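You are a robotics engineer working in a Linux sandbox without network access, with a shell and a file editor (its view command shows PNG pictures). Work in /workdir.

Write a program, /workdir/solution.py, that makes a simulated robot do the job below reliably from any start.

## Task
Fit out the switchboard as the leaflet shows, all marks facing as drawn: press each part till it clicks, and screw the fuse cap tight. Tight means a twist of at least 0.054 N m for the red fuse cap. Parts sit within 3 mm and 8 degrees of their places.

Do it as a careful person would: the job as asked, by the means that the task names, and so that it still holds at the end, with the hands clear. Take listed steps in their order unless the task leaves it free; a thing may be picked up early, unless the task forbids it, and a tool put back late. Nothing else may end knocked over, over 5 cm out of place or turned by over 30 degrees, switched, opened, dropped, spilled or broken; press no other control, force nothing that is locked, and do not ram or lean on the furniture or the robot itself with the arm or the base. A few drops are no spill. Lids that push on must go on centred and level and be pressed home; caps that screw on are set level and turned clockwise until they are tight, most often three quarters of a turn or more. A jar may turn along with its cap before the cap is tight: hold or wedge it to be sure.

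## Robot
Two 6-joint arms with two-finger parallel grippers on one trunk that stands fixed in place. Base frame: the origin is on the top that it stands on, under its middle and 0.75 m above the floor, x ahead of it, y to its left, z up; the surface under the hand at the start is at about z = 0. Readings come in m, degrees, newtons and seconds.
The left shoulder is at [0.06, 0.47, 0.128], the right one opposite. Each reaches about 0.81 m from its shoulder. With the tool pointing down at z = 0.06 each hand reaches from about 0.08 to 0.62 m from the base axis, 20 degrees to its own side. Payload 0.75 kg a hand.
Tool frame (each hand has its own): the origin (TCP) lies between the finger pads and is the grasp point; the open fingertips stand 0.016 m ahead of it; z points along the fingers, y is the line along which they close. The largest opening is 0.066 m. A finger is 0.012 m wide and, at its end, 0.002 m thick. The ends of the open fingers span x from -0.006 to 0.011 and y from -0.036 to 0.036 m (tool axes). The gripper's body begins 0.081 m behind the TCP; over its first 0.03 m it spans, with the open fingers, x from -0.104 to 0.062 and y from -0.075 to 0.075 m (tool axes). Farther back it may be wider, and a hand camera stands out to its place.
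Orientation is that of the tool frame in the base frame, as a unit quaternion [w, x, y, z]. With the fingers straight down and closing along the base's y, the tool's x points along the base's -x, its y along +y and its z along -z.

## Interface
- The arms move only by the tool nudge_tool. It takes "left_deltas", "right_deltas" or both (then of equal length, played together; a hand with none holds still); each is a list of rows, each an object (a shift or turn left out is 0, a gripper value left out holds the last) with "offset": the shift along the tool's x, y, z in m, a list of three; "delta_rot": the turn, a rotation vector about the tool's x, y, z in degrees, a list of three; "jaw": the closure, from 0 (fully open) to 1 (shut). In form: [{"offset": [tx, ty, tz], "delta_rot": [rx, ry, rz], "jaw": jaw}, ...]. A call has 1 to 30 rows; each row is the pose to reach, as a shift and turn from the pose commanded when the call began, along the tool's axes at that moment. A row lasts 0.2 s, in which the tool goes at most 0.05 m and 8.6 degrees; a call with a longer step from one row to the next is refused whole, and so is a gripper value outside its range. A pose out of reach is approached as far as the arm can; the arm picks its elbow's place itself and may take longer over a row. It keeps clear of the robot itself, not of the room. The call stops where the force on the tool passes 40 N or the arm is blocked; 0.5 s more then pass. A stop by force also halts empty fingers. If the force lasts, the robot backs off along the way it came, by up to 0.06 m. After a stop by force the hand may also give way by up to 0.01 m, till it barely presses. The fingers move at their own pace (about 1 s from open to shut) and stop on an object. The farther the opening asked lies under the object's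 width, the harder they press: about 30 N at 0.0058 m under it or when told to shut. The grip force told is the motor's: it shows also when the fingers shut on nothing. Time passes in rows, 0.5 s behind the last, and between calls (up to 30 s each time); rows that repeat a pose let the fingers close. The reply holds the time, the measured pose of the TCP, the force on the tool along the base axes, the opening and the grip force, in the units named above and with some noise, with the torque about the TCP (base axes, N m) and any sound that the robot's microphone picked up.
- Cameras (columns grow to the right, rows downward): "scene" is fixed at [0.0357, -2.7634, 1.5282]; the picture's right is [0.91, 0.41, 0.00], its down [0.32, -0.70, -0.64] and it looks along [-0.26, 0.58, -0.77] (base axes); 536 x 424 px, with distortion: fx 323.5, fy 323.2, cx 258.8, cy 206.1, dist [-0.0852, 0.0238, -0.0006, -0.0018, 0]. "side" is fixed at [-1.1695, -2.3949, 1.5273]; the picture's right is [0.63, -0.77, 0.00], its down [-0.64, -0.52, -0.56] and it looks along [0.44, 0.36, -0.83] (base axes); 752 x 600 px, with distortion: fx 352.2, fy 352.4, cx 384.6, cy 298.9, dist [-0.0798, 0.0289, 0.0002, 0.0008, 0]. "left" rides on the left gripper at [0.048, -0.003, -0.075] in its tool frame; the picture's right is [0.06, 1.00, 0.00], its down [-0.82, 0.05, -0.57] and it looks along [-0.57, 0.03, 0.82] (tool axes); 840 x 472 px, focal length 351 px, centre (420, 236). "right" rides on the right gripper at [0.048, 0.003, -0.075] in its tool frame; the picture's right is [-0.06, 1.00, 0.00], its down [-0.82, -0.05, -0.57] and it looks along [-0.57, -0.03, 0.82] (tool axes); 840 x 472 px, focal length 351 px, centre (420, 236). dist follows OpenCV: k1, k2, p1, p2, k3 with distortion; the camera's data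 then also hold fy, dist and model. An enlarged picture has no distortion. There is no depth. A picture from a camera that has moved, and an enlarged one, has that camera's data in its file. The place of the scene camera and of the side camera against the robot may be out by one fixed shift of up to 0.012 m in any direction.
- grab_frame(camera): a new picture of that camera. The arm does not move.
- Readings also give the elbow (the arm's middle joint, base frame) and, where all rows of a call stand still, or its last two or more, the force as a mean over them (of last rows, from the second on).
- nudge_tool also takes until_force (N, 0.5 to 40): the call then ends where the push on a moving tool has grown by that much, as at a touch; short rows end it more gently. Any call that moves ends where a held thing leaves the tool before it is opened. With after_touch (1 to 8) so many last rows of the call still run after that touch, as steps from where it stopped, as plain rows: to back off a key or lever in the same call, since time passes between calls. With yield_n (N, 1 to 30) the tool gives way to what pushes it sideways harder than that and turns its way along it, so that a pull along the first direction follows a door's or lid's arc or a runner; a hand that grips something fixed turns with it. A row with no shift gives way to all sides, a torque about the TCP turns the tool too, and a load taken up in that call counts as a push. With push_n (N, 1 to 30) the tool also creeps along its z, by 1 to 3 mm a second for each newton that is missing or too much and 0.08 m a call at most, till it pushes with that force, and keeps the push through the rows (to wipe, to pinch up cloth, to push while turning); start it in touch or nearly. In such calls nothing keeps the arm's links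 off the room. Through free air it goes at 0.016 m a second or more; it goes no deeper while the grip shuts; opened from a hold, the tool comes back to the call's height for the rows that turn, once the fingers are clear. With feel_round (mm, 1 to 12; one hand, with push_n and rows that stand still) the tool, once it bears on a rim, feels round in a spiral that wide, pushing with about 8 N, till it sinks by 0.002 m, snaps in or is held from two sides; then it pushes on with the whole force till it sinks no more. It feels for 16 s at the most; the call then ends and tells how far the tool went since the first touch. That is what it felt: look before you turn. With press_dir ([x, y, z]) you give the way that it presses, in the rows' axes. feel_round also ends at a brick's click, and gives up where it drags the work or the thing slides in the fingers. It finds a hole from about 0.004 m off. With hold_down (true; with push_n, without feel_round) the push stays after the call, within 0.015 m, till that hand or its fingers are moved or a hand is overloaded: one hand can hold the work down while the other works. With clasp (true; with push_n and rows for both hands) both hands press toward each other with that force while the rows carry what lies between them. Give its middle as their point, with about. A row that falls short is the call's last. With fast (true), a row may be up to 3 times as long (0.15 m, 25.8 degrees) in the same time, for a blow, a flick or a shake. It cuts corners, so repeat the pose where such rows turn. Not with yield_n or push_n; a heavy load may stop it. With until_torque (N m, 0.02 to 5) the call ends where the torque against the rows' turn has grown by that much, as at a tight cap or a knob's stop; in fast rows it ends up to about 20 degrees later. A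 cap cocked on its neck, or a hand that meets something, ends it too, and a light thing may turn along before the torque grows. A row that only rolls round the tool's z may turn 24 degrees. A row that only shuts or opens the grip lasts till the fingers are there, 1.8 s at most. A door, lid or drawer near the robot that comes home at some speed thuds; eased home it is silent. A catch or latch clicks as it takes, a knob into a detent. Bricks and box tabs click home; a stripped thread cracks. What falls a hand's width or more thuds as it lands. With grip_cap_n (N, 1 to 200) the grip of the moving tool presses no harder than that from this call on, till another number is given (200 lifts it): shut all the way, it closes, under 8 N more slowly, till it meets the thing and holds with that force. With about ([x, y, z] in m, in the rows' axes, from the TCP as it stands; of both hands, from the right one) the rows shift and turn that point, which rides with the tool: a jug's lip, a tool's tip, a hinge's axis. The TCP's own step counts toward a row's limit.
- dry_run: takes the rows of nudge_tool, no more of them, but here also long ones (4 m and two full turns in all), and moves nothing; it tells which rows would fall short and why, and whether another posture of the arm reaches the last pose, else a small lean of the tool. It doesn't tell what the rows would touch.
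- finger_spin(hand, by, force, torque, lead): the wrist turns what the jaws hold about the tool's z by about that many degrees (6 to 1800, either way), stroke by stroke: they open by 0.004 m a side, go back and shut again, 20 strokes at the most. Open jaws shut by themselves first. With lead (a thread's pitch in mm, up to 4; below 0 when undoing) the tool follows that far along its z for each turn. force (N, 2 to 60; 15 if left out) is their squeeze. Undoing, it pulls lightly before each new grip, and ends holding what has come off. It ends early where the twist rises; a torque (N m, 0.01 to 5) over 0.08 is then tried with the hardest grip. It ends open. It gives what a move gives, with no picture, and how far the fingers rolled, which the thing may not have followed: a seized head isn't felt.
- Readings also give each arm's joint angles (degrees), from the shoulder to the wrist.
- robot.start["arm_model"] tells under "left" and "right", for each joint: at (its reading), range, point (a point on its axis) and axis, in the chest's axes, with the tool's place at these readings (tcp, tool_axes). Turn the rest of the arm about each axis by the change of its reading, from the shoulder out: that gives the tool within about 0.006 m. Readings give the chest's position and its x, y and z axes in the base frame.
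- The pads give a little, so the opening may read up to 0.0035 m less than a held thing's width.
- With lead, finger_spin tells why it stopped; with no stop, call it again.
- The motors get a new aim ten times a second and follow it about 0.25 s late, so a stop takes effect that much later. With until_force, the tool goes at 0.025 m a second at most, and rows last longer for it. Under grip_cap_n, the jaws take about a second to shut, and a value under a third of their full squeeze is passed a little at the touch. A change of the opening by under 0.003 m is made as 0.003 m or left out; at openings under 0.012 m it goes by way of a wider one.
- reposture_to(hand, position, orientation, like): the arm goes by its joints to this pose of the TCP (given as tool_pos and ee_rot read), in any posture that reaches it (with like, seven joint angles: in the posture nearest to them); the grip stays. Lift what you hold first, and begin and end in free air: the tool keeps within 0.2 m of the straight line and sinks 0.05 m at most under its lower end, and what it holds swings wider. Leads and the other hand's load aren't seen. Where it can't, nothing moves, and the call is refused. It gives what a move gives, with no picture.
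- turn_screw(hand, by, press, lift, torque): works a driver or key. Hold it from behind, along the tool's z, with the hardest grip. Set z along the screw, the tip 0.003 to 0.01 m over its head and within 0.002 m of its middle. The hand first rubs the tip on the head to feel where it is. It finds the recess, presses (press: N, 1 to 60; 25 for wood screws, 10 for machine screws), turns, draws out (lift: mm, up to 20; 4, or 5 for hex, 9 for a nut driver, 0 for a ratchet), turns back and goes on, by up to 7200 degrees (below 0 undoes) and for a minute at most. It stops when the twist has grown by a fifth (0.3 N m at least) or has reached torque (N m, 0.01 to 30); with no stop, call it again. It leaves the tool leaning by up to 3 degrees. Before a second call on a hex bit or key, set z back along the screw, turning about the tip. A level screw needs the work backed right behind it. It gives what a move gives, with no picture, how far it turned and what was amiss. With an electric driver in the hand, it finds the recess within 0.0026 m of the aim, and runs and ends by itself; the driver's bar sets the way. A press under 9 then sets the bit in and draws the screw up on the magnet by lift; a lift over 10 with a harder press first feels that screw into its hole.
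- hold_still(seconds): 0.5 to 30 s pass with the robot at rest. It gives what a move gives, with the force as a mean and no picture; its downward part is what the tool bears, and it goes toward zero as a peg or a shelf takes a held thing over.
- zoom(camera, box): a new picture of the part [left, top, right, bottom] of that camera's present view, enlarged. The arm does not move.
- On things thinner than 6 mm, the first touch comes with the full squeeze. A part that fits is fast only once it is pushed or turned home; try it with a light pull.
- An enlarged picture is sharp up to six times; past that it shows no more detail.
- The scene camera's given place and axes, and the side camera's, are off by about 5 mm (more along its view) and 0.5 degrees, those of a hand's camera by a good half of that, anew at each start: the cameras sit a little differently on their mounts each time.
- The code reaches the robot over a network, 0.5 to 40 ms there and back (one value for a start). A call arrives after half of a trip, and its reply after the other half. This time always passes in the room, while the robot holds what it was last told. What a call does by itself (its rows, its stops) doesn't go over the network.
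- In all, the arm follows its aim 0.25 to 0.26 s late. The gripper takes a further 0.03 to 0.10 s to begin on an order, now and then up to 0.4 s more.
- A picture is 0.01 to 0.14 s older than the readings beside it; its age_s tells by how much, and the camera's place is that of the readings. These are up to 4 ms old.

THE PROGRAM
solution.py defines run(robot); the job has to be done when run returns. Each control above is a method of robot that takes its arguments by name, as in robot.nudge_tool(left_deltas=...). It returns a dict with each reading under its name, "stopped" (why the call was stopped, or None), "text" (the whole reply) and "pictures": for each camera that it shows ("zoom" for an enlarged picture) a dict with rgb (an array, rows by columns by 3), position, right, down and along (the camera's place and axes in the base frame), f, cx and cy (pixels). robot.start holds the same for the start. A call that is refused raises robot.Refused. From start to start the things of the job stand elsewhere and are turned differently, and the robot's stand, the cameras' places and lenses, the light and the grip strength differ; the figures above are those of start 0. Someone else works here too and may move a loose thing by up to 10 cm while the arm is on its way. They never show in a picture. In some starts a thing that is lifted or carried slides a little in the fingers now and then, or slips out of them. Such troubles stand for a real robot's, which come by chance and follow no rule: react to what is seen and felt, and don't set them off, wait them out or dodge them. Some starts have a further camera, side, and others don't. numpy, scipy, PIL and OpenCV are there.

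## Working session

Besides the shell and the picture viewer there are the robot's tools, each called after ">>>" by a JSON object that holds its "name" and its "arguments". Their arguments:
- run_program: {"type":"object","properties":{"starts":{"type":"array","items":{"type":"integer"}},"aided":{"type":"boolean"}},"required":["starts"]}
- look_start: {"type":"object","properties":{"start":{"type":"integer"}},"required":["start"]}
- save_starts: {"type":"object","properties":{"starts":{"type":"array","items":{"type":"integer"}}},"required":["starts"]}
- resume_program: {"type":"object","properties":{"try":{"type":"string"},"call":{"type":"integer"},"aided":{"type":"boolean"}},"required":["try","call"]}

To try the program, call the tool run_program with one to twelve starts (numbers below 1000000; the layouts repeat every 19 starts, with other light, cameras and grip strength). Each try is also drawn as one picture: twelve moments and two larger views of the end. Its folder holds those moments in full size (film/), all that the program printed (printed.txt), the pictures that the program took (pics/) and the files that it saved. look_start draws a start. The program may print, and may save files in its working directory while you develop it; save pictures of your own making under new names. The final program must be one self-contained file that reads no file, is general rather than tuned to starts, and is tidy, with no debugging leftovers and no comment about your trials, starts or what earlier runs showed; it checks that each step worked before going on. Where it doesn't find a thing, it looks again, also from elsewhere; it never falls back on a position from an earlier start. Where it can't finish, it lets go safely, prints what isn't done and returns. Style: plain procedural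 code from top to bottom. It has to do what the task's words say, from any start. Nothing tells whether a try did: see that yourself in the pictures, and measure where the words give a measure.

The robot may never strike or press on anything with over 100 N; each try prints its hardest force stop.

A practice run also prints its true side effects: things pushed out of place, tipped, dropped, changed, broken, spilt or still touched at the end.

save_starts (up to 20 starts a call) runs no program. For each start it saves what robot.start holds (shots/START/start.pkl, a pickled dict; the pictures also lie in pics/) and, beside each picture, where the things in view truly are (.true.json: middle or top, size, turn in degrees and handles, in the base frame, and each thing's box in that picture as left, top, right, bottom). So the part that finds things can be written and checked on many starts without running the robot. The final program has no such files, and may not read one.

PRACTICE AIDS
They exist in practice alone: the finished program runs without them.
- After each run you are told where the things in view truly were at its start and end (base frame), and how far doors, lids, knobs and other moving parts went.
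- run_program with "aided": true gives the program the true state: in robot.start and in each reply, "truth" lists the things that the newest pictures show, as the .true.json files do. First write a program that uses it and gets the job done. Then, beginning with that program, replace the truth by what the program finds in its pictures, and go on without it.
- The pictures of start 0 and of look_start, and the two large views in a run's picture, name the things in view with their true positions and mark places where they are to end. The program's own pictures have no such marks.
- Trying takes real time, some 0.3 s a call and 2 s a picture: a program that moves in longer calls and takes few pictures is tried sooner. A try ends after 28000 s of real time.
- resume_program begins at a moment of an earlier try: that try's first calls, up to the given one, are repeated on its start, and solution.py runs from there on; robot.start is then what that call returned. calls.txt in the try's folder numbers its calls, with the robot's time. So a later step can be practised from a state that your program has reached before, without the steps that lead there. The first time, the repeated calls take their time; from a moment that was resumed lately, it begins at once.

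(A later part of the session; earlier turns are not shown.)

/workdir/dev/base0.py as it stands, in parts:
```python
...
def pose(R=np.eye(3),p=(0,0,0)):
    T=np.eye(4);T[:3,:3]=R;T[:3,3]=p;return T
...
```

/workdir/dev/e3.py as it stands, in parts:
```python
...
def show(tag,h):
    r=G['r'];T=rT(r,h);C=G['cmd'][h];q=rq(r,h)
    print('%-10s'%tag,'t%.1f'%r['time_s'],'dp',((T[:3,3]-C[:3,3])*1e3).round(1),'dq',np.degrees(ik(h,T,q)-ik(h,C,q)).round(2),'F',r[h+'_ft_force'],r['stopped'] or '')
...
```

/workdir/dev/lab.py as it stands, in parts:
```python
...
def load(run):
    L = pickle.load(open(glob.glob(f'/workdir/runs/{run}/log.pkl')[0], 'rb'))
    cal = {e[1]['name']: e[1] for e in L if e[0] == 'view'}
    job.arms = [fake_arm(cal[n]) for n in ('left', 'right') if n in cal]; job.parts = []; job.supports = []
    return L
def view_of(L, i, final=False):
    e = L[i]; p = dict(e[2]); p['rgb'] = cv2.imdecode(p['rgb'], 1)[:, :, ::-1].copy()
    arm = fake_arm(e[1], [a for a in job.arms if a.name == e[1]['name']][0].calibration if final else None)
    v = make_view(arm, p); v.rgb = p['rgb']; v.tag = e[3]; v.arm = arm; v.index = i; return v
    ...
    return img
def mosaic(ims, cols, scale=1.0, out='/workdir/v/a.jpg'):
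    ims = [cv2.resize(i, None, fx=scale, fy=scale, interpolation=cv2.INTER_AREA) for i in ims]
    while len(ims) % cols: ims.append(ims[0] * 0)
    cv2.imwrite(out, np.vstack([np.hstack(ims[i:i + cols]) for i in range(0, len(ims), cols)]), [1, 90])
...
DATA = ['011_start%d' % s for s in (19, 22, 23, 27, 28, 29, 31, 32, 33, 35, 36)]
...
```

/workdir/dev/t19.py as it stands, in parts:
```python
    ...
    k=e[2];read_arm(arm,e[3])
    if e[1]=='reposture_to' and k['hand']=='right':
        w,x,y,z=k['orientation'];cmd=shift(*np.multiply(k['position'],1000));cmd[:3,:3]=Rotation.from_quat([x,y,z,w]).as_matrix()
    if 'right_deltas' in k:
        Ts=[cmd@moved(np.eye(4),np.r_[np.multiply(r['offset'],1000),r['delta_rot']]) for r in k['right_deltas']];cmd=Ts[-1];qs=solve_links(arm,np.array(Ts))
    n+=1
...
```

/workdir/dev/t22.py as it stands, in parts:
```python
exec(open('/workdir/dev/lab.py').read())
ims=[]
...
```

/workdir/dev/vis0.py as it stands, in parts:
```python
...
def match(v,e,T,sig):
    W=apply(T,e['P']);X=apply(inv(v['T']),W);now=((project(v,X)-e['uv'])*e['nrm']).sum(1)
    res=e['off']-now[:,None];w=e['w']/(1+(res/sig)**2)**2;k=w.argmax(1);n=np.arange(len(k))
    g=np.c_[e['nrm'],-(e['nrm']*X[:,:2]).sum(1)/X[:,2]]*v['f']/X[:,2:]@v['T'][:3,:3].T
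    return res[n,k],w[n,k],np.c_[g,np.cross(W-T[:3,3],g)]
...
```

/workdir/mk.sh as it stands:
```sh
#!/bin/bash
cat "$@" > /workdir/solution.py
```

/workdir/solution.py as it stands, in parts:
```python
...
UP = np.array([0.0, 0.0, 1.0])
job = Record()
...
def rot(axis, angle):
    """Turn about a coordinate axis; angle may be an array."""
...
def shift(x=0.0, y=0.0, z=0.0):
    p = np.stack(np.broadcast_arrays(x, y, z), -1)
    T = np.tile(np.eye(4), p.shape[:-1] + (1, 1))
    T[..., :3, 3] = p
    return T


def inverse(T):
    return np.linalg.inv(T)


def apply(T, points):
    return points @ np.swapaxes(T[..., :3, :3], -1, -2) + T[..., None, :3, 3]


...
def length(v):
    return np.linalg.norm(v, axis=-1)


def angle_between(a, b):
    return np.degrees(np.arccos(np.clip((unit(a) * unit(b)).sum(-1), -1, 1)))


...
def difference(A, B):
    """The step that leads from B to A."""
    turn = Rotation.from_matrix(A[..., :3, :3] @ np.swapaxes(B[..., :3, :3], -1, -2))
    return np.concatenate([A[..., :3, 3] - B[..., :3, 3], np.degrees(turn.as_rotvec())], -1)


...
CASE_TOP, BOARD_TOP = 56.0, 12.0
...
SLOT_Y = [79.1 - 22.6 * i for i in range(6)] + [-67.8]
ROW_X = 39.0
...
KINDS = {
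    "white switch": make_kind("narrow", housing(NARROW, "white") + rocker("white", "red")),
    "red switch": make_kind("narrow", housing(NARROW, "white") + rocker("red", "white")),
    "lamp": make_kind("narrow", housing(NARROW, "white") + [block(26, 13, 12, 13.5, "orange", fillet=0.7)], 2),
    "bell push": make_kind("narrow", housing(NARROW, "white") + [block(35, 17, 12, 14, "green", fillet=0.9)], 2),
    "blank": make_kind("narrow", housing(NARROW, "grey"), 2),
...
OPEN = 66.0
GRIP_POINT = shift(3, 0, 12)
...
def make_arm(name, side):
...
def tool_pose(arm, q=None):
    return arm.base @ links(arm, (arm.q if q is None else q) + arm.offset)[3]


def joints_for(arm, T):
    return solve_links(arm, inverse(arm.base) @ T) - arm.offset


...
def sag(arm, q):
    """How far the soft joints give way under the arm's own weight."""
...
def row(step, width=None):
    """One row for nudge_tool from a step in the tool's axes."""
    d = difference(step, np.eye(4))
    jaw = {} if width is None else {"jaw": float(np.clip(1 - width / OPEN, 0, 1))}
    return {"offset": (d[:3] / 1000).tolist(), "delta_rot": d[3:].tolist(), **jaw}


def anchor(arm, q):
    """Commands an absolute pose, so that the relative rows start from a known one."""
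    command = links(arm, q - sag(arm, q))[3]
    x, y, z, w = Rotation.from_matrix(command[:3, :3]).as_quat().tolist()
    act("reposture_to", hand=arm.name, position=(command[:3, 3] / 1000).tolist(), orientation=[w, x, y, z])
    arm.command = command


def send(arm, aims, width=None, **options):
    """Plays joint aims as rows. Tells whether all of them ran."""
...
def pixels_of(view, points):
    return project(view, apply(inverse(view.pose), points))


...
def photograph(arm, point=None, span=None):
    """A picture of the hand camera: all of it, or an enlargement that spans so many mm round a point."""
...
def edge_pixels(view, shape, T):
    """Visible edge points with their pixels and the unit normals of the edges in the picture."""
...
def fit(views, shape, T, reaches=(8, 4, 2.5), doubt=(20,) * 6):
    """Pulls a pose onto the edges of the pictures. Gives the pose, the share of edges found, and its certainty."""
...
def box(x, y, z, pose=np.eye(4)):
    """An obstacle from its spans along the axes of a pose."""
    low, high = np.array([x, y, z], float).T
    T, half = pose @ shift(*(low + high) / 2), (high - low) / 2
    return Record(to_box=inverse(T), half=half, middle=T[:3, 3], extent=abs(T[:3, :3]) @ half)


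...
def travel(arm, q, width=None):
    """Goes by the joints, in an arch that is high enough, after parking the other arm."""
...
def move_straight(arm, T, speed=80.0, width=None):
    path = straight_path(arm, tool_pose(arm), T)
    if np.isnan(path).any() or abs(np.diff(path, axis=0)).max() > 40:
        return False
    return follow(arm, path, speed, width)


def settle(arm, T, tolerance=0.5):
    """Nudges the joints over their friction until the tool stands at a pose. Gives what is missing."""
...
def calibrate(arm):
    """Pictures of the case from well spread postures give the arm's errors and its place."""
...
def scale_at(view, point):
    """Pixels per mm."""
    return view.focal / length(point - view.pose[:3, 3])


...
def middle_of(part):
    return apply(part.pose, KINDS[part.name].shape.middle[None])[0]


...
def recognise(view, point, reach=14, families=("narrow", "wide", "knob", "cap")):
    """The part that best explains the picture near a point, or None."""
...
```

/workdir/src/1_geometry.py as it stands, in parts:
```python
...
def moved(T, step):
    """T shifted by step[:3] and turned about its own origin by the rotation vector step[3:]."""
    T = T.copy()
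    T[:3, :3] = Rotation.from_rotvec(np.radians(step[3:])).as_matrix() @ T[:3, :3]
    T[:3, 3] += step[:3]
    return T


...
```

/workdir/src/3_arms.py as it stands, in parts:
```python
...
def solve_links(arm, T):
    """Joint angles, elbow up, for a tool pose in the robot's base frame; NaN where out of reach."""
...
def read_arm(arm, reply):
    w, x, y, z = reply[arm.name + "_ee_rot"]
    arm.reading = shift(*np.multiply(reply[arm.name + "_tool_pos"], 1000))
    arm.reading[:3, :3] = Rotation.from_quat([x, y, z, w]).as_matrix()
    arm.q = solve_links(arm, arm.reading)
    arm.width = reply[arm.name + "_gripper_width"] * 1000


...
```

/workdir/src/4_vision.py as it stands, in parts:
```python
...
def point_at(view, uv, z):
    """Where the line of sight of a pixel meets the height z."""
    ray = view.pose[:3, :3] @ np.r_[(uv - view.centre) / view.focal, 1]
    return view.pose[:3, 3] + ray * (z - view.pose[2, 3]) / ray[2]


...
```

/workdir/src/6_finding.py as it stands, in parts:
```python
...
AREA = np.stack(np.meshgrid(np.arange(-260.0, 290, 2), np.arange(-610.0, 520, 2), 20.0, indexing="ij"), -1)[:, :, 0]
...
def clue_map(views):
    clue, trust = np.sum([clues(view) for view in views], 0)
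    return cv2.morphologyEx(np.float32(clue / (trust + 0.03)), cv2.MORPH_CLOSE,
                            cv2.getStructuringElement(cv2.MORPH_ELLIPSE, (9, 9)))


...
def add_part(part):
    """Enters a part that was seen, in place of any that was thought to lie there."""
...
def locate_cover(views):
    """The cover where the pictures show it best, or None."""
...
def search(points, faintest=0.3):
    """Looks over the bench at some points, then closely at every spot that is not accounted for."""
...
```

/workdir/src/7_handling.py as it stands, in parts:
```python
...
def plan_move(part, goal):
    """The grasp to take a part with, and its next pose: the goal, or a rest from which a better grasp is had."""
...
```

```bash
cd /workdir && cat > src/8_job.py <<'E'


# ---------------------------------------------------------------- taking and setting down

def set_jaws(arm, width):
    act("nudge_tool", **{arm.name + "_deltas": [row(np.eye(4), width)]})


def back_off(arm, T):
    """Leaves a place in a straight line, also where a stop has left the command unknown."""
    if arm.command is None:
        step = difference(inverse(tool_pose(arm)) @ T, np.eye(4))[:3]
        act("nudge_tool", **{arm.name + "_deltas": [row(shift(*step * s)) for s in (0.15, 0.4, 0.7, 1)]})
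        anchor(arm, arm.q)
    return move_straight(arm, T)


def review(part, view):
    """Measures a loose part anew. Tells how far it lies from where it was thought to, or None if it is gone."""
    if part.name == "cover":
        seen = locate_cover([view])
    else:
        seen = recognise(view, middle_of(part), 12, part)
    if not seen:
        return None
    steps = difference(seen.pose @ GRIPS[KINDS[part.name].family].turns, part.pose)
    vars(part).update(vars(seen))
    return length(steps * [1, 1, 1, 0.4, 0.4, 0.4]).min()


def measure_held(arm):
    """Fits the part in the fingers, where it may have slid or pivoted. Gives the share of its edges found."""
    shape = KINDS[arm.held.name].shape
    wide = arm.held.name == "cover"
    view = photograph(arm) if wide else photograph(arm, apply(tool_pose(arm) @ arm.in_hand, shape.middle[None])[0], 75)
    view.pose = arm.mount
    reaches = (12, 6, 3) if wide else [r * scale_at(view, GRIP_POINT[:3, 3]) for r in (2, 1, 0.5, 0.3)]
    slips = [(0, 0, 0), (3, 0, 0), (-3, 0, 0), (0, 4, 0), (0, 0, 10), (0, 0, -10)]
    fits = [fit([view], shape, GRIP_POINT @ shift(x, 0, z) @ rot(Y, turn) @ inverse(GRIP_POINT) @ arm.in_hand,
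                reaches, (4, 1.5, 3, 2, 10, 3)) for x, z, turn in slips]
    T, share, _ = max(fits, key=lambda f: f[1])
    note("in hand", difference(T, arm.in_hand), share, view=view, shape=shape, T=T)
    if share > 0.35:
        arm.in_hand = T
    return share


def pick_up(part, goal):
    """Takes a part for the next move toward its goal. Gives that move, or None where it has to be tried again."""
    for attempt in range(4):
        move = plan_move(part, goal)
        if not move:
            note("no plan")
            return None
        arm, name, before = move.arm, part.name, part.pose
        note("plan", name, arm.name, move.width, move.opening, move.cost, move.final, middle_of(part))
        above = part.pose @ move.grasp @ shift(z=-STANDOFF)
        if length(difference(above, tool_pose(arm))) > 3:
            travel(arm, joints_for(arm, above), OPEN)
        view = photograph(arm) if name == "cover" else photograph(arm, middle_of(part), 90)
        change = review(part, view)
        note("review", part.name, change, part.evidence if name != "cover" else 0, part.share, view=view, shape=KINDS[part.name].shape, T=part.pose)
        if change is None:
            job.parts.remove(part)
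            return None
        if part.name != name:
            return None
        if change < 3:
            break
    if length(difference(part.pose, before)) > 3:
        move = plan_move(part, goal)
        if not move or move.arm is not arm:
            return None
    T = part.pose @ move.grasp
    if length(difference(T @ shift(z=-STANDOFF), tool_pose(arm))[3:]) > 10:
        travel(arm, joints_for(arm, T @ shift(z=-STANDOFF)), OPEN)
    move_straight(arm, T @ shift(z=-25), width=move.opening)
    move_straight(arm, T, 50)
    settle(arm, T, 1.0)
    note("at grasp", difference(inverse(T) @ tool_pose(arm), np.eye(4)))
    set_jaws(arm, 0)
    note("gripped", arm.width, job.last[arm.name + "_finger_force"])
    if not -4.5 < arm.width - move.width < 3:
        set_jaws(arm, move.opening)
        back_off(arm, T @ shift(z=-STANDOFF))
        return None
    arm.held, arm.in_hand = part, inverse(tool_pose(arm)) @ part.pose
    arm.in_hand[1, 3] = inverse(move.grasp)[1, 3]
    move_straight(arm, shift(z=STANDOFF) @ tool_pose(arm))
    return move


def let_go(arm, opening):
    part, T = arm.held, tool_pose(arm)
    part.pose = T @ arm.in_hand
    set_jaws(arm, opening)
    arm.held = None
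    back_off(arm, T @ shift(z=-STANDOFF))


def set_down(arm, move):
    part = arm.held
    travel(arm, joints_for(arm, shift(z=30) @ move.target @ inverse(arm.in_hand)))
    measure_held(arm)
    T = move.target @ inverse(arm.in_hand)
    move_straight(arm, T, 50)
    settle(arm, T, 1.2)
    note("set down", difference(tool_pose(arm), T), job.last[arm.name + "_ft_force"], arm.width)
    let_go(arm, move.width + PLAY)
    part.pose, part.flat = move.target, True


def insert_module(arm, move):
    part = arm.held
    travel(arm, joints_for(arm, shift(z=42) @ move.target @ inverse(arm.in_hand)))
    measure_held(arm)
    T = move.target @ inverse(arm.in_hand)
    move_straight(arm, shift(z=22) @ T, 50)
    settle(arm, shift(z=22) @ T, 0.6)
    note("hover", difference(tool_pose(arm), shift(z=22) @ T), job.last[arm.name + "_ft_force"])
    for z in (14, 8, 2, -2, -5, -8):
        q = joints_for(arm, shift(z=z) @ T)
        ok = send(arm, np.array([q - sag(arm, q)] * 2))
        note("down", z, difference(tool_pose(arm), T), job.last[arm.name + "_ft_force"], arm.width, sounds())
        if not ok or tool_pose(arm)[2, 3] - T[2, 3] > z + 8:
            break
    measure_held(arm)
    note("part at", difference(tool_pose(arm) @ arm.in_hand, move.target))
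    let_go(arm, move.width + 8)
    part.pose, part.fitted = move.target, True
    view = photograph(arm, middle_of(part), 90)
    S, share, _ = fit([view], KINDS[part.name].shape, part.pose, (16, 8, 4, 2.5))
    note("seated", difference(S, part.pose), share, view=view, shape=KINDS[part.name].shape, T=S)


def choose(name):
    loose = [part for part in job.parts if not part.fitted and part.doubts.get(name, 999) < 60]
    return min(loose, key=lambda p: 10 * p.doubts[name] + 0.1 * angle_between(p.pose[:3, 2], UP) - 0.01 * p.pose[1, 3], default=None)


def install(name, goal):
    for attempt in range(10):
        part = choose(name)
        if not part:
            note("none", name)
            return False
        part.name = name
        move = pick_up(part, goal)
        if move and move.final:
            insert_module(move.arm, move)
            return True
        if move:
            set_down(move.arm, move)
    return False


def slot(row_side, index):
    return shift(row_side * ROW_X, SLOT_Y[index], CASE_TOP)


BENCH = [np.array([x, y, 20.0]) for k, y in enumerate((-480, -240, 0, 240)) for x in (-150, -30, 90, 200)[::(-1) ** k]]
MODULES = [("white switch", slot(1, i)) for i in range(6)] + [("regulator", slot(1, 6))] + [
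    (name, slot(-1, i)) for i, name in enumerate(("lamp", "fuse holder", "blank", "bell push", "charging port",
                                                  "red switch", "outlet"))]
E
cat > dev/log.py <<'E'


import pickle, time, re
np.set_printoptions(precision=1, suppress=True, linewidth=200)
LOG, NOTES = [], []
_act, _make_view = act, make_view
def snap(arm): return dict(name=arm.name, q=arm.q.copy(), width=arm.width, cal=arm.calibration.copy(), nominal=arm.nominal_mount)
def sounds(): return [l for l in job.last['text'].split('\n') if not re.match(r'(left|right)[_ ]|time_s|chest', l)]
def act(control, **kw):
    r = _act(control, **kw); job.time = r['time_s']; job.last = r; job.calls = getattr(job, 'calls', 0) + 1
    LOG.append(('act', control, kw, {k: v for k, v in r.items() if k != 'pictures'}))
    if r['stopped'] or sounds(): note('   !!', control, r['stopped'], sounds())
    return r
def make_view(arm, picture):
    v = _make_view(arm, picture); v.index = len(LOG); job.calls = getattr(job, 'calls', 0) + 1
    LOG.append(('view', snap(arm), {k: (cv2.imencode('.jpg', x[:, :, ::-1], [1, 95])[1] if k == 'rgb' else x) for k, x in picture.items()}, getattr(job, 'tag', None), getattr(job, 'time', 0)))
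    return v
def note(*words, view=None, shape=None, T=None):
    text = ' '.join('%.2f' % w if isinstance(w, float) else str(w) for w in words)
    NOTES.append('%d %.0f %s%s' % (getattr(job, 'calls', 0), getattr(job, 'time', 0), text, ' #%d' % view.index if view else ''))
    if view: LOG.append(('drawn', view.index, text, edge_pixels(view, shape, T)[1] if shape else np.zeros((0, 2)), pixels_of(view, apply(T, shape.middle[None]))[0] if shape else None))
def save_log():
    pickle.dump(LOG, open('log.pkl', 'wb')); open('notes.txt', 'w').write('\n'.join(NOTES) + '\n')
E
cat > dev/x5.py <<'E'
def run(robot):
    job.robot, job.parts, job.supports = robot, [], []
    job.arms = [make_arm('left', 1), make_arm('right', -1)]
    try:
        job.supports = [box((-230, 230), (-600, 420), (0, 36))]
        for arm in job.arms: calibrate(arm)
        job.supports = []
        search(BENCH)
        for p in job.parts: note('found', p.name, middle_of(p), angle_between(p.pose[:3, 2], UP), p.share, sorted(round(d) for d in p.doubts.values())[1:2])
        for name, goal in MODULES[:3] + MODULES[6:7]:
            note('==== ', name); install(name, goal)
    finally:
        save_log()
E
cat > dev/show.py <<'E'
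# usage: show.py run index... | show.py run pattern  -> v/a.jpg
import sys, pickle, glob, re, cv2, numpy as np
L = pickle.load(open(glob.glob(f'/workdir/runs/{sys.argv[1]}*/log.pkl')[0], 'rb'))
args = sys.argv[2:]; full = 'full' in args; args = [a for a in args if a != 'full']; raw = 'raw' in args; args = [a for a in args if a != 'raw']
D = {e[1]: e for e in L if e[0] == 'drawn'}
idx = [int(a) for a in args] if args[0].isdigit() else [i for i, e in D.items() if re.search(args[0], e[2])][int(args[1]) if len(args) > 1 else 0:][:int(args[2]) if len(args) > 2 else 24]
ims = []
for i in idx:
    im = cv2.imdecode(L[i][2]['rgb'], 1); e = D.get(i)
    if e and not raw:
        for x, y in e[3]:
            if abs(x) < 5000 and abs(y) < 5000: cv2.circle(im, (int(x * 16), int(y * 16)), 16, (0, 255, 0), -1, cv2.LINE_AA, 4)
    h, w = im.shape[:2]
    if not full:
        c = int(np.clip(e[4][0] if e and e[4] is not None else w / 2, h / 2, w - h / 2)); im = im[:, c - h // 2:c - h // 2 + h]; s = 260 if len(idx) > 8 else 380; im = cv2.resize(im, (s, s), interpolation=cv2.INTER_AREA)
    else: im = cv2.resize(im, (630, 354) if len(idx) < 5 else (480, 270), interpolation=cv2.INTER_AREA)
    im = np.ascontiguousarray(im[::-1, ::-1])
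    for col, t in (((0, 0, 0), 3), ((0, 255, 255), 1)): cv2.putText(im, f'{i} ' + (e[2][:34] if e else ''), (3, 13), 0, 0.42, col, t)
    ims.append(im)
cols = min(len(ims), (2 if len(idx) < 5 else 3) if full else (6 if len(idx) > 8 else 4))
while len(ims) % cols: ims.append(ims[0] * 0)
cv2.imwrite('/workdir/v/a.jpg', np.vstack([np.hstack(ims[i:i + cols]) for i in range(0, len(ims), cols)]), [1, 88])
E
./mk.sh src/[1-8]*.py dev/log.py dev/x5.py; python3 -m pyflakes solution.py 2>&1 | head; python3 -c "import solution"
```

```text
python3.13: No module named pyflakes
```

>>> {"name": "run_program", "arguments": {"starts": [0,3]}}

```text
start 0: the program crashed; ended at 436 s after 239 calls; force stops 0; side effects: sb regulator is still touched; picture: runs/014_start0/film.png
truly, at the start (base frame, m): ceramic fuse link middle [0.264, 0.185, 0.028], turned -90.0 degrees; white switch middle [0.483, -0.247, 0.023], turned -61.0 degrees; white switch middle [0.38, -0.336, 0.023], turned 68.0 degrees; white switch middle [0.456, -0.447, 0.018], turned -107.0 degrees; white switch middle [0.292, -0.426, 0.023], turned -15.0 degrees; white switch middle [0.417, -0.149, 0.023], turned 34.0 degrees; white switch middle [0.539, -0.312, 0.011], turned 2.0 degrees; fan regulator middle [0.479, 0.06, 0.032], turned -88.0 degrees; orange pilot lamp middle [0.208, -0.245, 0.023], turned -143.0 degrees; black fuse holder middle [0.53, -0.399, 0.017], turned 0.0 degrees; grey blank middle [0.316, -0.227, 0.023], turned 36.0 degrees; green bell push middle [0.188, -0.367, 0.018], turned -165.0 degrees; blue charging port middle [0.394, -0.231, 0.023], turned -176.0 degrees; red switch middle [0.352, -0.161, 0.023], turned 154.0 degrees; three-pin outlet middle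 [0.462, -0.01, 0.027], turned 155.0 degrees; gold cover frame middle [0.394, 0.295, 0.03], turned -90.0 degrees
truly, at the end (base frame, m): ceramic fuse link middle [0.264, 0.185, 0.028], turned -75.0 degrees; white switch middle [0.374, 0.066, 0.071], turned -90.0 degrees; white switch middle [0.38, -0.336, 0.023], turned 68.0 degrees; white switch middle [0.456, -0.447, 0.018], turned -107.0 degrees; white switch middle [0.292, -0.426, 0.023], turned -15.0 degrees; white switch middle [0.373, 0.089, 0.066], turned -90.0 degrees; white switch middle [0.374, 0.044, 0.067], turned -90.0 degrees; fan regulator middle [0.479, 0.061, 0.073], turned -88.0 degrees; orange pilot lamp middle [0.262, -0.319, 0.023], turned -148.0 degrees; black fuse holder middle [0.53, -0.399, 0.017], turned 0.0 degrees; grey blank middle [0.316, -0.227, 0.023], turned 36.0 degrees; green bell push middle [0.188, -0.367, 0.018], turned -165.0 degrees; blue charging port middle [0.394, -0.231, 0.023], turned -176.0 degrees; red switch middle [0.352, -0.161, 0.023], turned 154.0 degrees; three-pin outlet middle [0.462, -0.01, 0.027], turned 155.0 degrees; gold cover frame middle [0.394, 0.295, 0.03], turned -90.0 degrees
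  r = _umath_linalg.det(a, signature=signature)
Traceback (most recent call last):
  File "solution.py", line 1334, in run
    note('==== ', name); install(name, goal)
                         ~~~~~~~^^^^^^^^^^^^
  File "solution.py", line 1286, in install
    insert_module(move.arm, move)
    ~~~~~~~~~~~~~^^^^^^^^^^^^^^^^
  File "solution.py", line 1251, in insert_module
    travel(arm, joints_for(arm, shift(z=42) @ move.target @ inverse(arm.in_hand)))
    ~~~~~~^^^^^^^^^^^^^^^^^^^^^^^^^^^^^^^^^^^^^^^^^^^^^^^^^^^^^^^^^^^^^^^^^^^^^^^^
  File "solution.py", line 618, in travel
    return follow(arm, best[1], width=width)
  File "solution.py", line 313, in follow
    steps = difference(tools[1:], tools[:-1])
  File "solution.py", line 69, in difference
    turn = Rotation.from_matrix(A[..., :3, :3] @ np.swapaxes(B[..., :3, :3], -1, -2))
  File "scipy/spatial/transform/_rotation.pyx", line 1159, in scipy.spatial.transform._rotation.Rotation.from_matrix
numpy.linalg.LinAlgError: SVD did not converge

start 3: the program ran to its end; ended at 524 s after 298 calls; force stops 0; side effects: none; picture: runs/014_start3/film.png
truly, at the start (base frame, m): ceramic fuse link middle [0.264, 0.285, 0.028], turned -90.0 degrees; white switch middle [0.354, -0.288, 0.023], turned -107.0 degrees; white switch middle [0.24, -0.046, 0.023], turned 179.0 degrees; white switch middle [0.511, -0.192, 0.023], turned -12.0 degrees; white switch middle [0.343, -0.124, 0.023], turned -130.0 degrees; white switch middle [0.408, -0.08, 0.023], turned -164.0 degrees; white switch middle [0.454, -0.136, 0.023], turned 19.0 degrees; fan regulator middle [0.455, 0.123, 0.032], turned -90.0 degrees; black fuse holder middle [0.381, -0.176, 0.023], turned 89.0 degrees; green bell push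 middle [0.287, -0.274, 0.023], turned 97.0 degrees; blue charging port middle [0.505, -0.272, 0.023], turned 95.0 degrees; red switch middle [0.332, -0.055, 0.023], turned 1.0 degrees; three-pin outlet middle [0.465, 0.001, 0.027], turned 179.0 degrees; gold cover frame middle [0.394, 0.395, 0.03], turned -90.0 degrees; blue regulator knob middle [0.193, 0.181, 0.014], turned 39.0 degrees; teak switchboard case middle [0.334, 0.11, 0.034], turned -90.0 degrees
truly, at the end (base frame, m): ceramic fuse link middle [0.264, 0.285, 0.028], turned -90.0 degrees; white switch middle [0.354, -0.288, 0.023], turned -107.0 degrees; white switch middle [0.37, 0.144, 0.065], turned -90.0 degrees; white switch middle [0.511, -0.192, 0.023], turned -12.0 degrees; white switch middle [0.374, 0.166, 0.073], turned -90.0 degrees; white switch middle [0.164, -0.245, 0.011], turned -70.0 degrees; white switch middle [0.372, 0.189, 0.068], turned -89.0 degrees; fan regulator middle [0.373, 0.042, 0.059], turned -90.0 degrees; black fuse holder middle [0.381, -0.176, 0.023], turned 89.0 degrees; green bell push middle [0.287, -0.274, 0.023], turned 97.0 degrees; blue charging port middle [0.505, -0.272, 0.023], turned 95.0 degrees; red switch middle [0.332, -0.055, 0.023], turned 1.0 degrees; three-pin outlet middle [0.465, 0.001, 0.027], turned 179.0 degrees; gold cover frame middle [0.394, 0.395, 0.03], turned -90.0 degrees; red fuse cap middle [0.208, 0.291, 0.021], turned -125.0 degrees; blue regulator knob middle [0.193, 0.181, 0.014], turned 39.0 degrees
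```

```bash
cd /workdir; cut -c1-170 runs/014_start0/notes.txt | sed -n 1,130p
```

```text
110 195 found cover [ 60.6 285.2  30.4] 0.56 0.58 []
110 195 found fuse cap [-61.5 345.6  22. ] 89.93 0.52 []
110 195 found knob [-73.  403.9  20.6] 0.06 0.73 []
110 195 found regulator [144.9  50.4  31.8] 0.07 0.87 [184]
110 195 found outlet [128.8 -13.   27. ] 0.32 0.88 [147]
110 195 found white switch [  83.5 -158.9   22.3] 84.15 0.71 [68]
110 195 found red switch [  18.2 -170.6   22.9] 84.26 0.80 [26]
110 195 found blank [ -17.1 -237.6   22. ] 84.05 0.69 [51]
110 195 found charging port [  60.  -240.7   22.2] 83.95 0.80 [232]
110 195 found white switch [ 149.6 -257.2   22.4] 84.29 0.76 [65]
110 195 found white switch [ 205.7 -322.2   10.5] 84.31 0.71 [59]
110 195 found fuse holder [ 200.4 -408.4   10.6] 90.05 0.37 [26]
110 195 found white switch [ 122.1 -456.8   17.4] 85.15 0.77 [21]
110 195 found white switch [  46.6 -346.6   22.6] 84.20 0.71 [26]
110 195 found white switch [ -41.5 -436.4   22.5] 84.33 0.76 [58]
110 195 found bell push [-145.1 -376.8   17.2] 97.56 0.73 [55]
110 195 ====  white switch
110 195 plan white switch right 45.00 59.00 25.65 False [  83.5 -158.9   22.3]
113 206 review white switch 0.36 536.81 0.81 #112
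117 214 at grasp [ 0.6 -0.6 -0.3 -0.   0.2 -0.1]
118 215 gripped 43.90 30.10
121 224 in hand [ 0.1  0.2 -0.4 -0.5 -1.3  0.1] 0.60 #121
124 228 set down [ 0.5  0.4  0.5  0.3 -0.2 -0.1] [0.9, 4.8, 0.3] 43.90
126 231 plan white switch left 45.00 59.00 0.56 True [-95.  200.   28.7]
129 243 review white switch 0.63 412.71 0.73 #130
133 250 at grasp [ 0.6 -0.8  0.1 -0.1 -0.   0.2]
134 252 gripped 43.90 30.00
137 256 in hand [ 0.2 -0.1  0.3  0.2 -0.2  0.1] 0.53 #139
138 258 hover [ 0.4 -0.2 -0.1 -0.2  0.   0.1] [2.0, -1.7, 0.9]
139 259 down 14 [ 1.5 -0.8 18.7 -0.5 -0.5  0.2] [0.9, -0.3, 1.2] 43.90 []
140 260 down 8 [ 0.9 -1.1 15.8 -0.6 -0.4  0.1] [-0.4, 0.8, 4.5] 43.90 []
141 261 down 2 [ 0.4  0.  11.  -0.5 -0.3  0.1] [-1.7, 1.9, 6.7] 43.90 []
142 261 in hand [-0.3  0.1  0.1 -0.6 -1.9 -0.1] 0.41 #145
142 261 part at [ 0.6 -0.5 10.9 -2.4 -0.9  0.2]
145 264 seated [ 0.5  1.2 11.2 -7.8 -0.5 -0.2] 0.27 #149
145 264 ====  white switch
145 264 plan white switch right 45.00 59.00 17.91 False [ 149.6 -257.2   22.4]
148 274 review white switch 0.64 216.63 0.67 #153
151 280 at grasp [-0.2 -0.3 -0.8  0.  -0.2  0. ]
152 282 gripped 43.90 30.20
156 293 in hand [-0.2 -0.  -0.4 -0.   0.6  0.2] 0.55 #162
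157 295 set down [ 0.1 -0.4  0.4 -0.1 -0.   0.2] [0.0, 0.9, -0.3] 43.90
159 298 plan white switch left 45.00 59.00 1.11 True [-95.  200.   28.7]
163 310 review white switch 0.77 415.73 0.71 #170
172 324 at grasp [-0.4 -0.9 -3.1  0.4  0.1  0.1]
173 325 gripped 43.90 30.00
176 330 in hand [-0.2 -0.1 -0.1  0.3  0.2 -0. ] 0.58 #184
180 335 hover [ 0.2  0.2 -0.2  0.  -0.1 -0. ] [-3.3, 3.1, -1.3]
181 336 down 14 [ 1.7 -1.5 21.6 -0.4 -0.6  0. ] [1.3, -1.4, 1.7] 43.90 []
182 337 down 8 [ 1.8 -1.7 17.7 -0.7 -0.7 -0. ] [2.1, -1.2, 6.9] 43.90 []
183 337 in hand [ 0.4  0.2 -1.  -0.2 -0.4 -0. ] 0.49 #192
183 337 part at [ 1.7 -2.3 18.8 -0.3 -0.4  0. ]
186 340 seated [-0.7 -2.   6.4  3.7 -6.8 -1.5] 0.26 #196
186 340 ====  white switch
186 340 plan white switch right 45.00 59.00 24.29 False [ 205.7 -322.2   10.5]
189 349 review white switch 0.47 204.96 0.67 #200
194 357 at grasp [-0.2  0.3 -0.1 -0.1 -0.1 -0.1]
195 359 gripped 43.90 29.90
199 369 in hand [ 0.1  0.  -0.1 -0.1  0.8  0.1] 0.59 #211
202 373 set down [ 0.8  0.   0.8  0.1  0.1 -0. ] [-1.1, -2.7, -0.8] 43.90
204 376 plan white switch left 45.00 59.00 4.06 True [-95.  200.   28.7]
208 390 review white switch 0.51 412.46 0.73 #221
212 398 at grasp [ 0.5  0.  -1.1 -0.1  0.  -0. ]
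213 399 gripped 43.90 29.90
216 404 in hand [-0.2 -0.2 -0.1 -0.3 -0.3 -0.3] 0.49 #230
224 414 hover [ 0.6 -0.5  1.1 -0.2 -0.1 -0.1] [1.6, -2.6, 0.6]
225 415 down 14 [ 0.8 -0.9 19.3 -0.3 -0.3 -0.1] [1.6, -1.8, 1.9] 43.90 []
226 416 down 8 [ 0.6 -0.6 14.8 -0.5 -0.3 -0. ] [1.3, -0.8, 4.6] 43.90 []
227 416 down 2 [ 0.6  0.  11.8 -0.3 -0.3  0. ] [-0.6, 0.7, 6.7] 43.90 []
228 416 in hand [ 0.8 -0.3 -1.3 -0.1 -0.4  0. ] 0.37 #243
228 416 part at [ 0.4  0.8 13.  -0.7 -0.3  0. ]
231 419 seated [ 0.3 -1.5  2.1 -9.3 -8.4  0.7] 0.28 #247
231 419 ====  regulator
231 419 plan regulator left 45 59.00 9.10 True [144.9  50.4  31.8]
233 426 review regulator 0.39 743.99 0.87 #250
237 433 at grasp [ 0.  -0.8 -0.6  0.2  0.1  0. ]
238 435 gripped 43.90 30.10
```

```bash
cd /workdir && python3 dev/show.py 014_start0 121 139 145 149 192 196 243 247; grep -A14 -E "hover" runs/014_start3/notes.txt | grep -E "hover|down|part at|seated|!!" | cut -c1-150; grep found runs/014_start3/notes.txt | wc -l
```

```text
191 371 hover [-0.2  0.1  0.  -0.2  0.2  0.1] [-0.1, 0.3, -0.6]
192 372 down 14 [ 1.9 -1.4 20.1 -0.6 -0.5  0.1] [0.2, -0.4, 1.7] 43.70 []
193 373 down 8 [ 1.3 -1.3 17.2 -0.6 -0.5  0.1] [-1.5, 1.7, 7.1] 43.70 []
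194 373 part at [ 1.4 -1.5 17.1 -0.6 -0.2 -0. ]
197 376 seated [ 0.7 -1.3 -0.3 -5.7 -2.1  0.6] 0.31 #207
210 400 set down [ 0.   0.1  0.2  0.1 -0.2 -0. ] [-0.8, -0.5, 1.4] 43.70
225 424 hover [-0.3 -0.2  0.1 -0.1  0.1 -0.1] [-0.2, -0.4, -0.5]
226 425 down 14 [ 1.6 -2.2 20.6 -0.8 -0.7 -0.1] [0.5, -0.2, 1.7] 43.70 []
227 426 down 8 [ 2.1 -2.5 17.7 -0.8 -0.7 -0.1] [-1.4, 0.6, 9.8] 43.70 []
228 426 part at [  1.9  -2.8  19.1 -10.6  -0.3  -0.3]
231 429 seated [-0.8 -1.6  5.2 -5.2 -3.3  1.7] 0.20 #247
245 454 set down [ 0.5  0.6  0.1  0.1 -0.1 -0.2] [2.0, -2.3, 4.2] 43.70
263 481 hover [ 0.1  0.3 -0.3  0.2  0.1 -0.1] [-1.9, 0.6, -1.5]
264 482 down 14 [ 1.6 -1.2 20.3 -0.4 -0.5 -0.1] [1.3, -0.8, 1.9] 43.70 []
265 483 down 8 [ 1.9 -1.7 17.6 -0.5 -0.6  0. ] [-0.2, -0.7, 6.8] 43.70 []
266 483 part at [ 1.6 -2.8 18.1 -6.   0.8 -0.8]
269 487 seated [-0.1  1.3 11.2 -7.9 -5.3  0.2] 0.28 #291
289 516 hover [ 0.   1.2 -1.   0.3  0.   0.1] [-1.6, 2.8, -1.6]
290 517 down 14 [ 1.3 -0.4 17.5 -0.3 -0.3  0.1] [2.8, -4.2, 0.5] 43.40 []
291 518 down 8 [ 0.5  0.  13.2 -0.3 -0.2  0. ] [0.9, -1.3, 2.5] 43.40 []
292 519 down 2 [ 0.3  0.   8.7 -0.4 -0.3  0.1] [-0.3, 1.5, 2.4] 43.40 []
293 520 down -2 [ 0.4 -0.1  5.8 -0.5 -0.3  0.1] [-0.9, 1.3, 3.2] 43.40 []
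294 520 down -5 [ 0.5 -0.3  3.  -0.4 -0.3 -0. ] [-2.8, 2.2, 2.5] 43.40 []
295 520 part at [ 0.6 -0.4  3.  -0.4 -0.4 -0. ]
298 524 seated [-0.3 -0.5  1.1 -0.2 -0.2 -0.3] 0.75 #324
17
```

View /workdir/v/a.jpg

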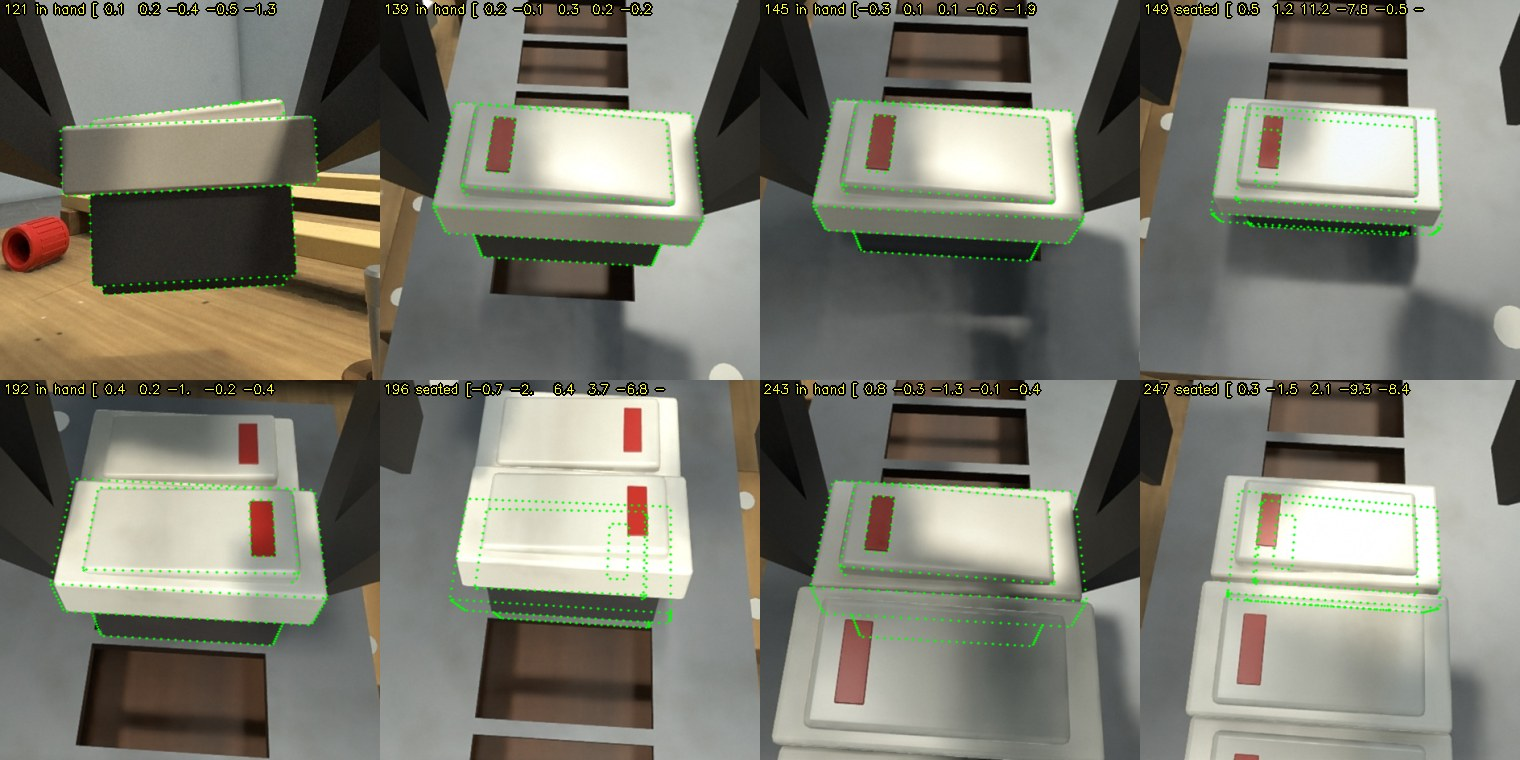

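```bash
cd /workdir && cat > dev/hist.py <<'E'
# usage: hist.py run first last  -> commanded vs reached, per call
exec(open('/workdir/dev/lab.py').read())
L=load(sys.argv[1]+'*');a,b=int(sys.argv[2]),int(sys.argv[3]);n=0;cmd={};np.set_printoptions(precision=1)
for e in L:
    if e[0] not in('act','view'): continue
    n+=1
    if e[0]=='view':
        if a<=n<=b: print(n,'view',L.index(e) if 0 else '')
        continue
    k=e[2]
    for arm in job.arms:
        read_arm(arm,e[3]);h=arm.name;mine=False
        if e[1]=='reposture_to' and k['hand']==h:
            w,x,y,z=k['orientation'];cmd[h]=shift(*np.multiply(k['position'],1000));cmd[h][:3,:3]=Rotation.from_quat([x,y,z,w]).as_matrix();mine=True
        if h+'_deltas' in k:
            r=k[h+'_deltas'][-1];cmd[h]=cmd[h]@moved(np.eye(4),np.r_[np.multiply(r['offset'],1000),r['delta_rot']]);mine=True
        if k.get('hand')==h: mine=True
        if mine and a<=n<=b:
            q=solve_links(arm,cmd[h]);print(n,e[3]['time_s'],e[1][:5],h[0],len(k.get(h+'_deltas',[])),'at',(tool_pose(arm)@GRIP_POINT)[:3,3],'q',arm.q.round(),'lag',(q+sag(arm,q)-arm.q),'F',np.round(e[3][h+'_ft_force']),'w',round(arm.width,1),{x:y for x,y in k.items() if 'deltas' not in x and x not in('hand','position','orientation')} or '',e[3]['stopped'] or '')
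E
python3 dev/hist.py 014_start0 162 174;python3 dev/hist.py 014_start0 216 227
```

```text
162 310.2 nudge l 15 at [-95.  201.3  82. ] q [ -57.   -1.  118.    7.   65. -103.] lag [-0.1  0.1 -0.  -0.  -0.3 -0.2] F [-1.  1. -2.] w 65.9  
163 view 
164 313.8 nudge l 6 at [-95.  199.6  61.1] q [ -58.    2.  120.    8.   61. -104.] lag [-0.1 -0.1  0.1  0.  -0.2 -0.3] F [-0.  2. -1.] w 58.9  
165 315.7 nudge l 7 at [-94.2 199.3  40.1] q [ -58.    4.  122.    8.   57. -105.] lag [-0.   0.3  0.4 -0.1 -0.8  0. ] F [-3.  4.  8.] w 57.9  
166 316.9 nudge l 3 at [-94.1 199.2  39.7] q [ -58.    4.  122.    9.   56. -105.] lag [-0.   0.8 -0.  -0.2 -0.1  0.2] F [-4.  4. 11.] w 57.7  
167 318.0 nudge l 3 at [-94.  199.2  39.9] q [ -58.    4.  122.    9.   56. -105.] lag [-0.   0.8  0.2 -0.3 -0.5  0.1] F [-5.  7. 11.] w 57.7  
168 319.1 nudge l 3 at [-94.2 199.2  39.8] q [ -57.    4.  122.    8.   56. -105.] lag [-0.2  0.9  0.3 -0.1 -0.6  0.2] F [-3.  3. 12.] w 57.7  
169 320.2 nudge l 3 at [-94.3 199.3  39.8] q [ -57.    4.  122.    8.   56. -105.] lag [-0.1  1.2  0.2 -0.2 -0.6  0.2] F [-4.  5. 11.] w 58.0  
170 321.3 nudge l 3 at [-93.9 199.1  39.7] q [ -57.    4.  122.    8.   56. -105.] lag [-0.2  1.3  0.2 -0.2 -0.5  0.1] F [-5.  7. 16.] w 57.5  
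171 322.5 nudge l 3 at [-94.  199.1  39.7] q [ -57.    4.  122.    8.   56. -105.] lag [-0.2  1.4  0.2 -0.2 -0.6  0.2] F [-6.  9. 18.] w 57.5  
172 323.6 nudge l 3 at [-94.  198.9  39.7] q [ -57.    4.  122.    8.   56. -105.] lag [-0.2  1.6  0.3 -0.2 -0.7  0. ] F [-6.  9. 22.] w 57.1  
173 325.0 nudge l 1 at [-93.7 198.8  33.9] q [ -57.    5.  122.    8.   55. -105.] lag [-0.2  0.7  0.1 -0.2  0.1  0. ] F [ 0.  1. 10.] w 43.9  
174 326.9 nudge l 7 at [-94.4 200.1  78.3] q [ -57.   -0.  118.    8.   64. -104.] lag [ 0.   0.1 -0.2 -0.1 -0.1 -0.3] F [-0.  1. -2.] w 43.9  
216 view 
217 405.8 nudge l 7 at [37.8 34.4 84.8] q [-56.  41.  54.   7.  87.  38.] lag [ 0.1  0.1 -0.4  0.1  0.2  0.2] F [-1.  3. -1.] w 43.9  
218 407.0 nudge l 3 at [38.7 32.9 87.3] q [-56.  41.  54.   7.  88.  38.] lag [0.1 0.1 0.1 0.1 0.1 0.2] F [ 1. -2.  0.] w 43.9  
219 408.1 nudge l 3 at [39.4 35.3 84.1] q [-56.  41.  54.   8.  87.  38.] lag [ 0.   0.2 -0.5 -0.   0.3  0. ] F [-1.  1. -2.] w 43.9  
220 409.2 nudge l 3 at [39.9 35.1 85.9] q [-56.  41.  54.   8.  88.  38.] lag [-0.   0.1 -0.1 -0.1 -0.  -0. ] F [-1.  2. -1.] w 43.9  
221 410.3 nudge l 3 at [39.2 35.1 86.9] q [-56.  41.  53.   8.  88.  38.] lag [-0.   0.   0.3 -0.  -0.6  0. ] F [-4.  6. -2.] w 43.9  
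222 411.4 nudge l 3 at [39.9 34.8 84.5] q [-56.  41.  54.   8.  87.  38.] lag [-0.   0.2 -0.4 -0.1  0.3 -0. ] F [ 0. -2. -0.] w 43.9  
223 412.6 nudge l 3 at [39.6 34.4 86.5] q [-56.  41.  54.   7.  88.  38.] lag [-0.1  0.   0.2 -0.  -0.3  0. ] F [-4.  6. -1.] w 43.9  
224 413.7 nudge l 3 at [39.8 33.9 86.4] q [-56.  41.  54.   7.  88.  38.] lag [-0.1  0.1  0.2 -0.  -0.1 -0.1] F [ 2. -3.  1.] w 43.9  
225 414.6 nudge l 2 at [40.  33.3 82.6] q [-56.  41.  54.   8.  87.  38.] lag [ 0.   0.2  0.7 -0.  -0.4 -0.1] F [ 2. -2.  2.] w 43.9  
226 415.5 nudge l 2 at [39.8 33.7 78.1] q [-56.  41.  56.   7.  86.  38.] lag [-0.   0.5  0.4  0.1 -0.4 -0.1] F [ 1. -1.  5.] w 43.9  
227 416.4 nudge l 2 at [39.8 34.3 75.1] q [-56.  41.  56.   8.  85.  38.] lag [-0.   0.6  0.8 -0.  -1.   0. ] F [-1.  1.  7.] w 43.9  
```

```bash
cd /workdir && cat > dev/t23.py <<'E'
exec(open('/workdir/dev/lab.py').read())
ims=[]
for run in ['014_start0','014_start3']:
    L=load(run);V=[view_of(L,i) for i,e in enumerate(L) if e[0]=='view' and e[4]<200]
    W=[v for v in V if v.focal<400][-16:];add_part(locate_cover(W));c=clue_map(W);h=cv2.GaussianBlur(c,(0,0),5);print('heat',h[length(AREA-[-70,175,20])<15].max())
    for v in V:
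        if v.focal>400:
            p=point_at(v,np.array([420,236]),20)
            if length(p-[-70,175,20])<40:
                r=recognise(v,p,18);print(run,v.index,p,r and (r.name,r.evidence,r.share,r.pose[:3,3]))
for run in DATA:
    L=load(run);out=[]
    for i,e in enumerate(L):
        if e[0]=='view' and isinstance(e[3],tuple) and 'link' in e[3][1][0] and e[2]['f']>400:
            v=view_of(L,i);p=e[3][1][1];r=recognise(v,point_at(v,pixels_of(v,p[None])[0],20),18);out.append(r and (r.name[:5],round(r.evidence),round(float(r.share),2),(r.pose[:3,3]-p).round(1).tolist()))
    print(out)
E
python3 dev/t23.py
```

```text
heat 0.49189603
014_start0 74 [-70.3  179.73  20.  ] None
heat 0.49771017
014_start3 84 [-70.3  177.55  20.  ] None
[None, None]
[None, None]
[None, None]
[('link ', 49, 0.51, [-0.0, 0.7, -0.1]), None]
[None, None]
[None, None]
[None, None]
[None, None]
[None, None]
[None, None]
[None, None]
```

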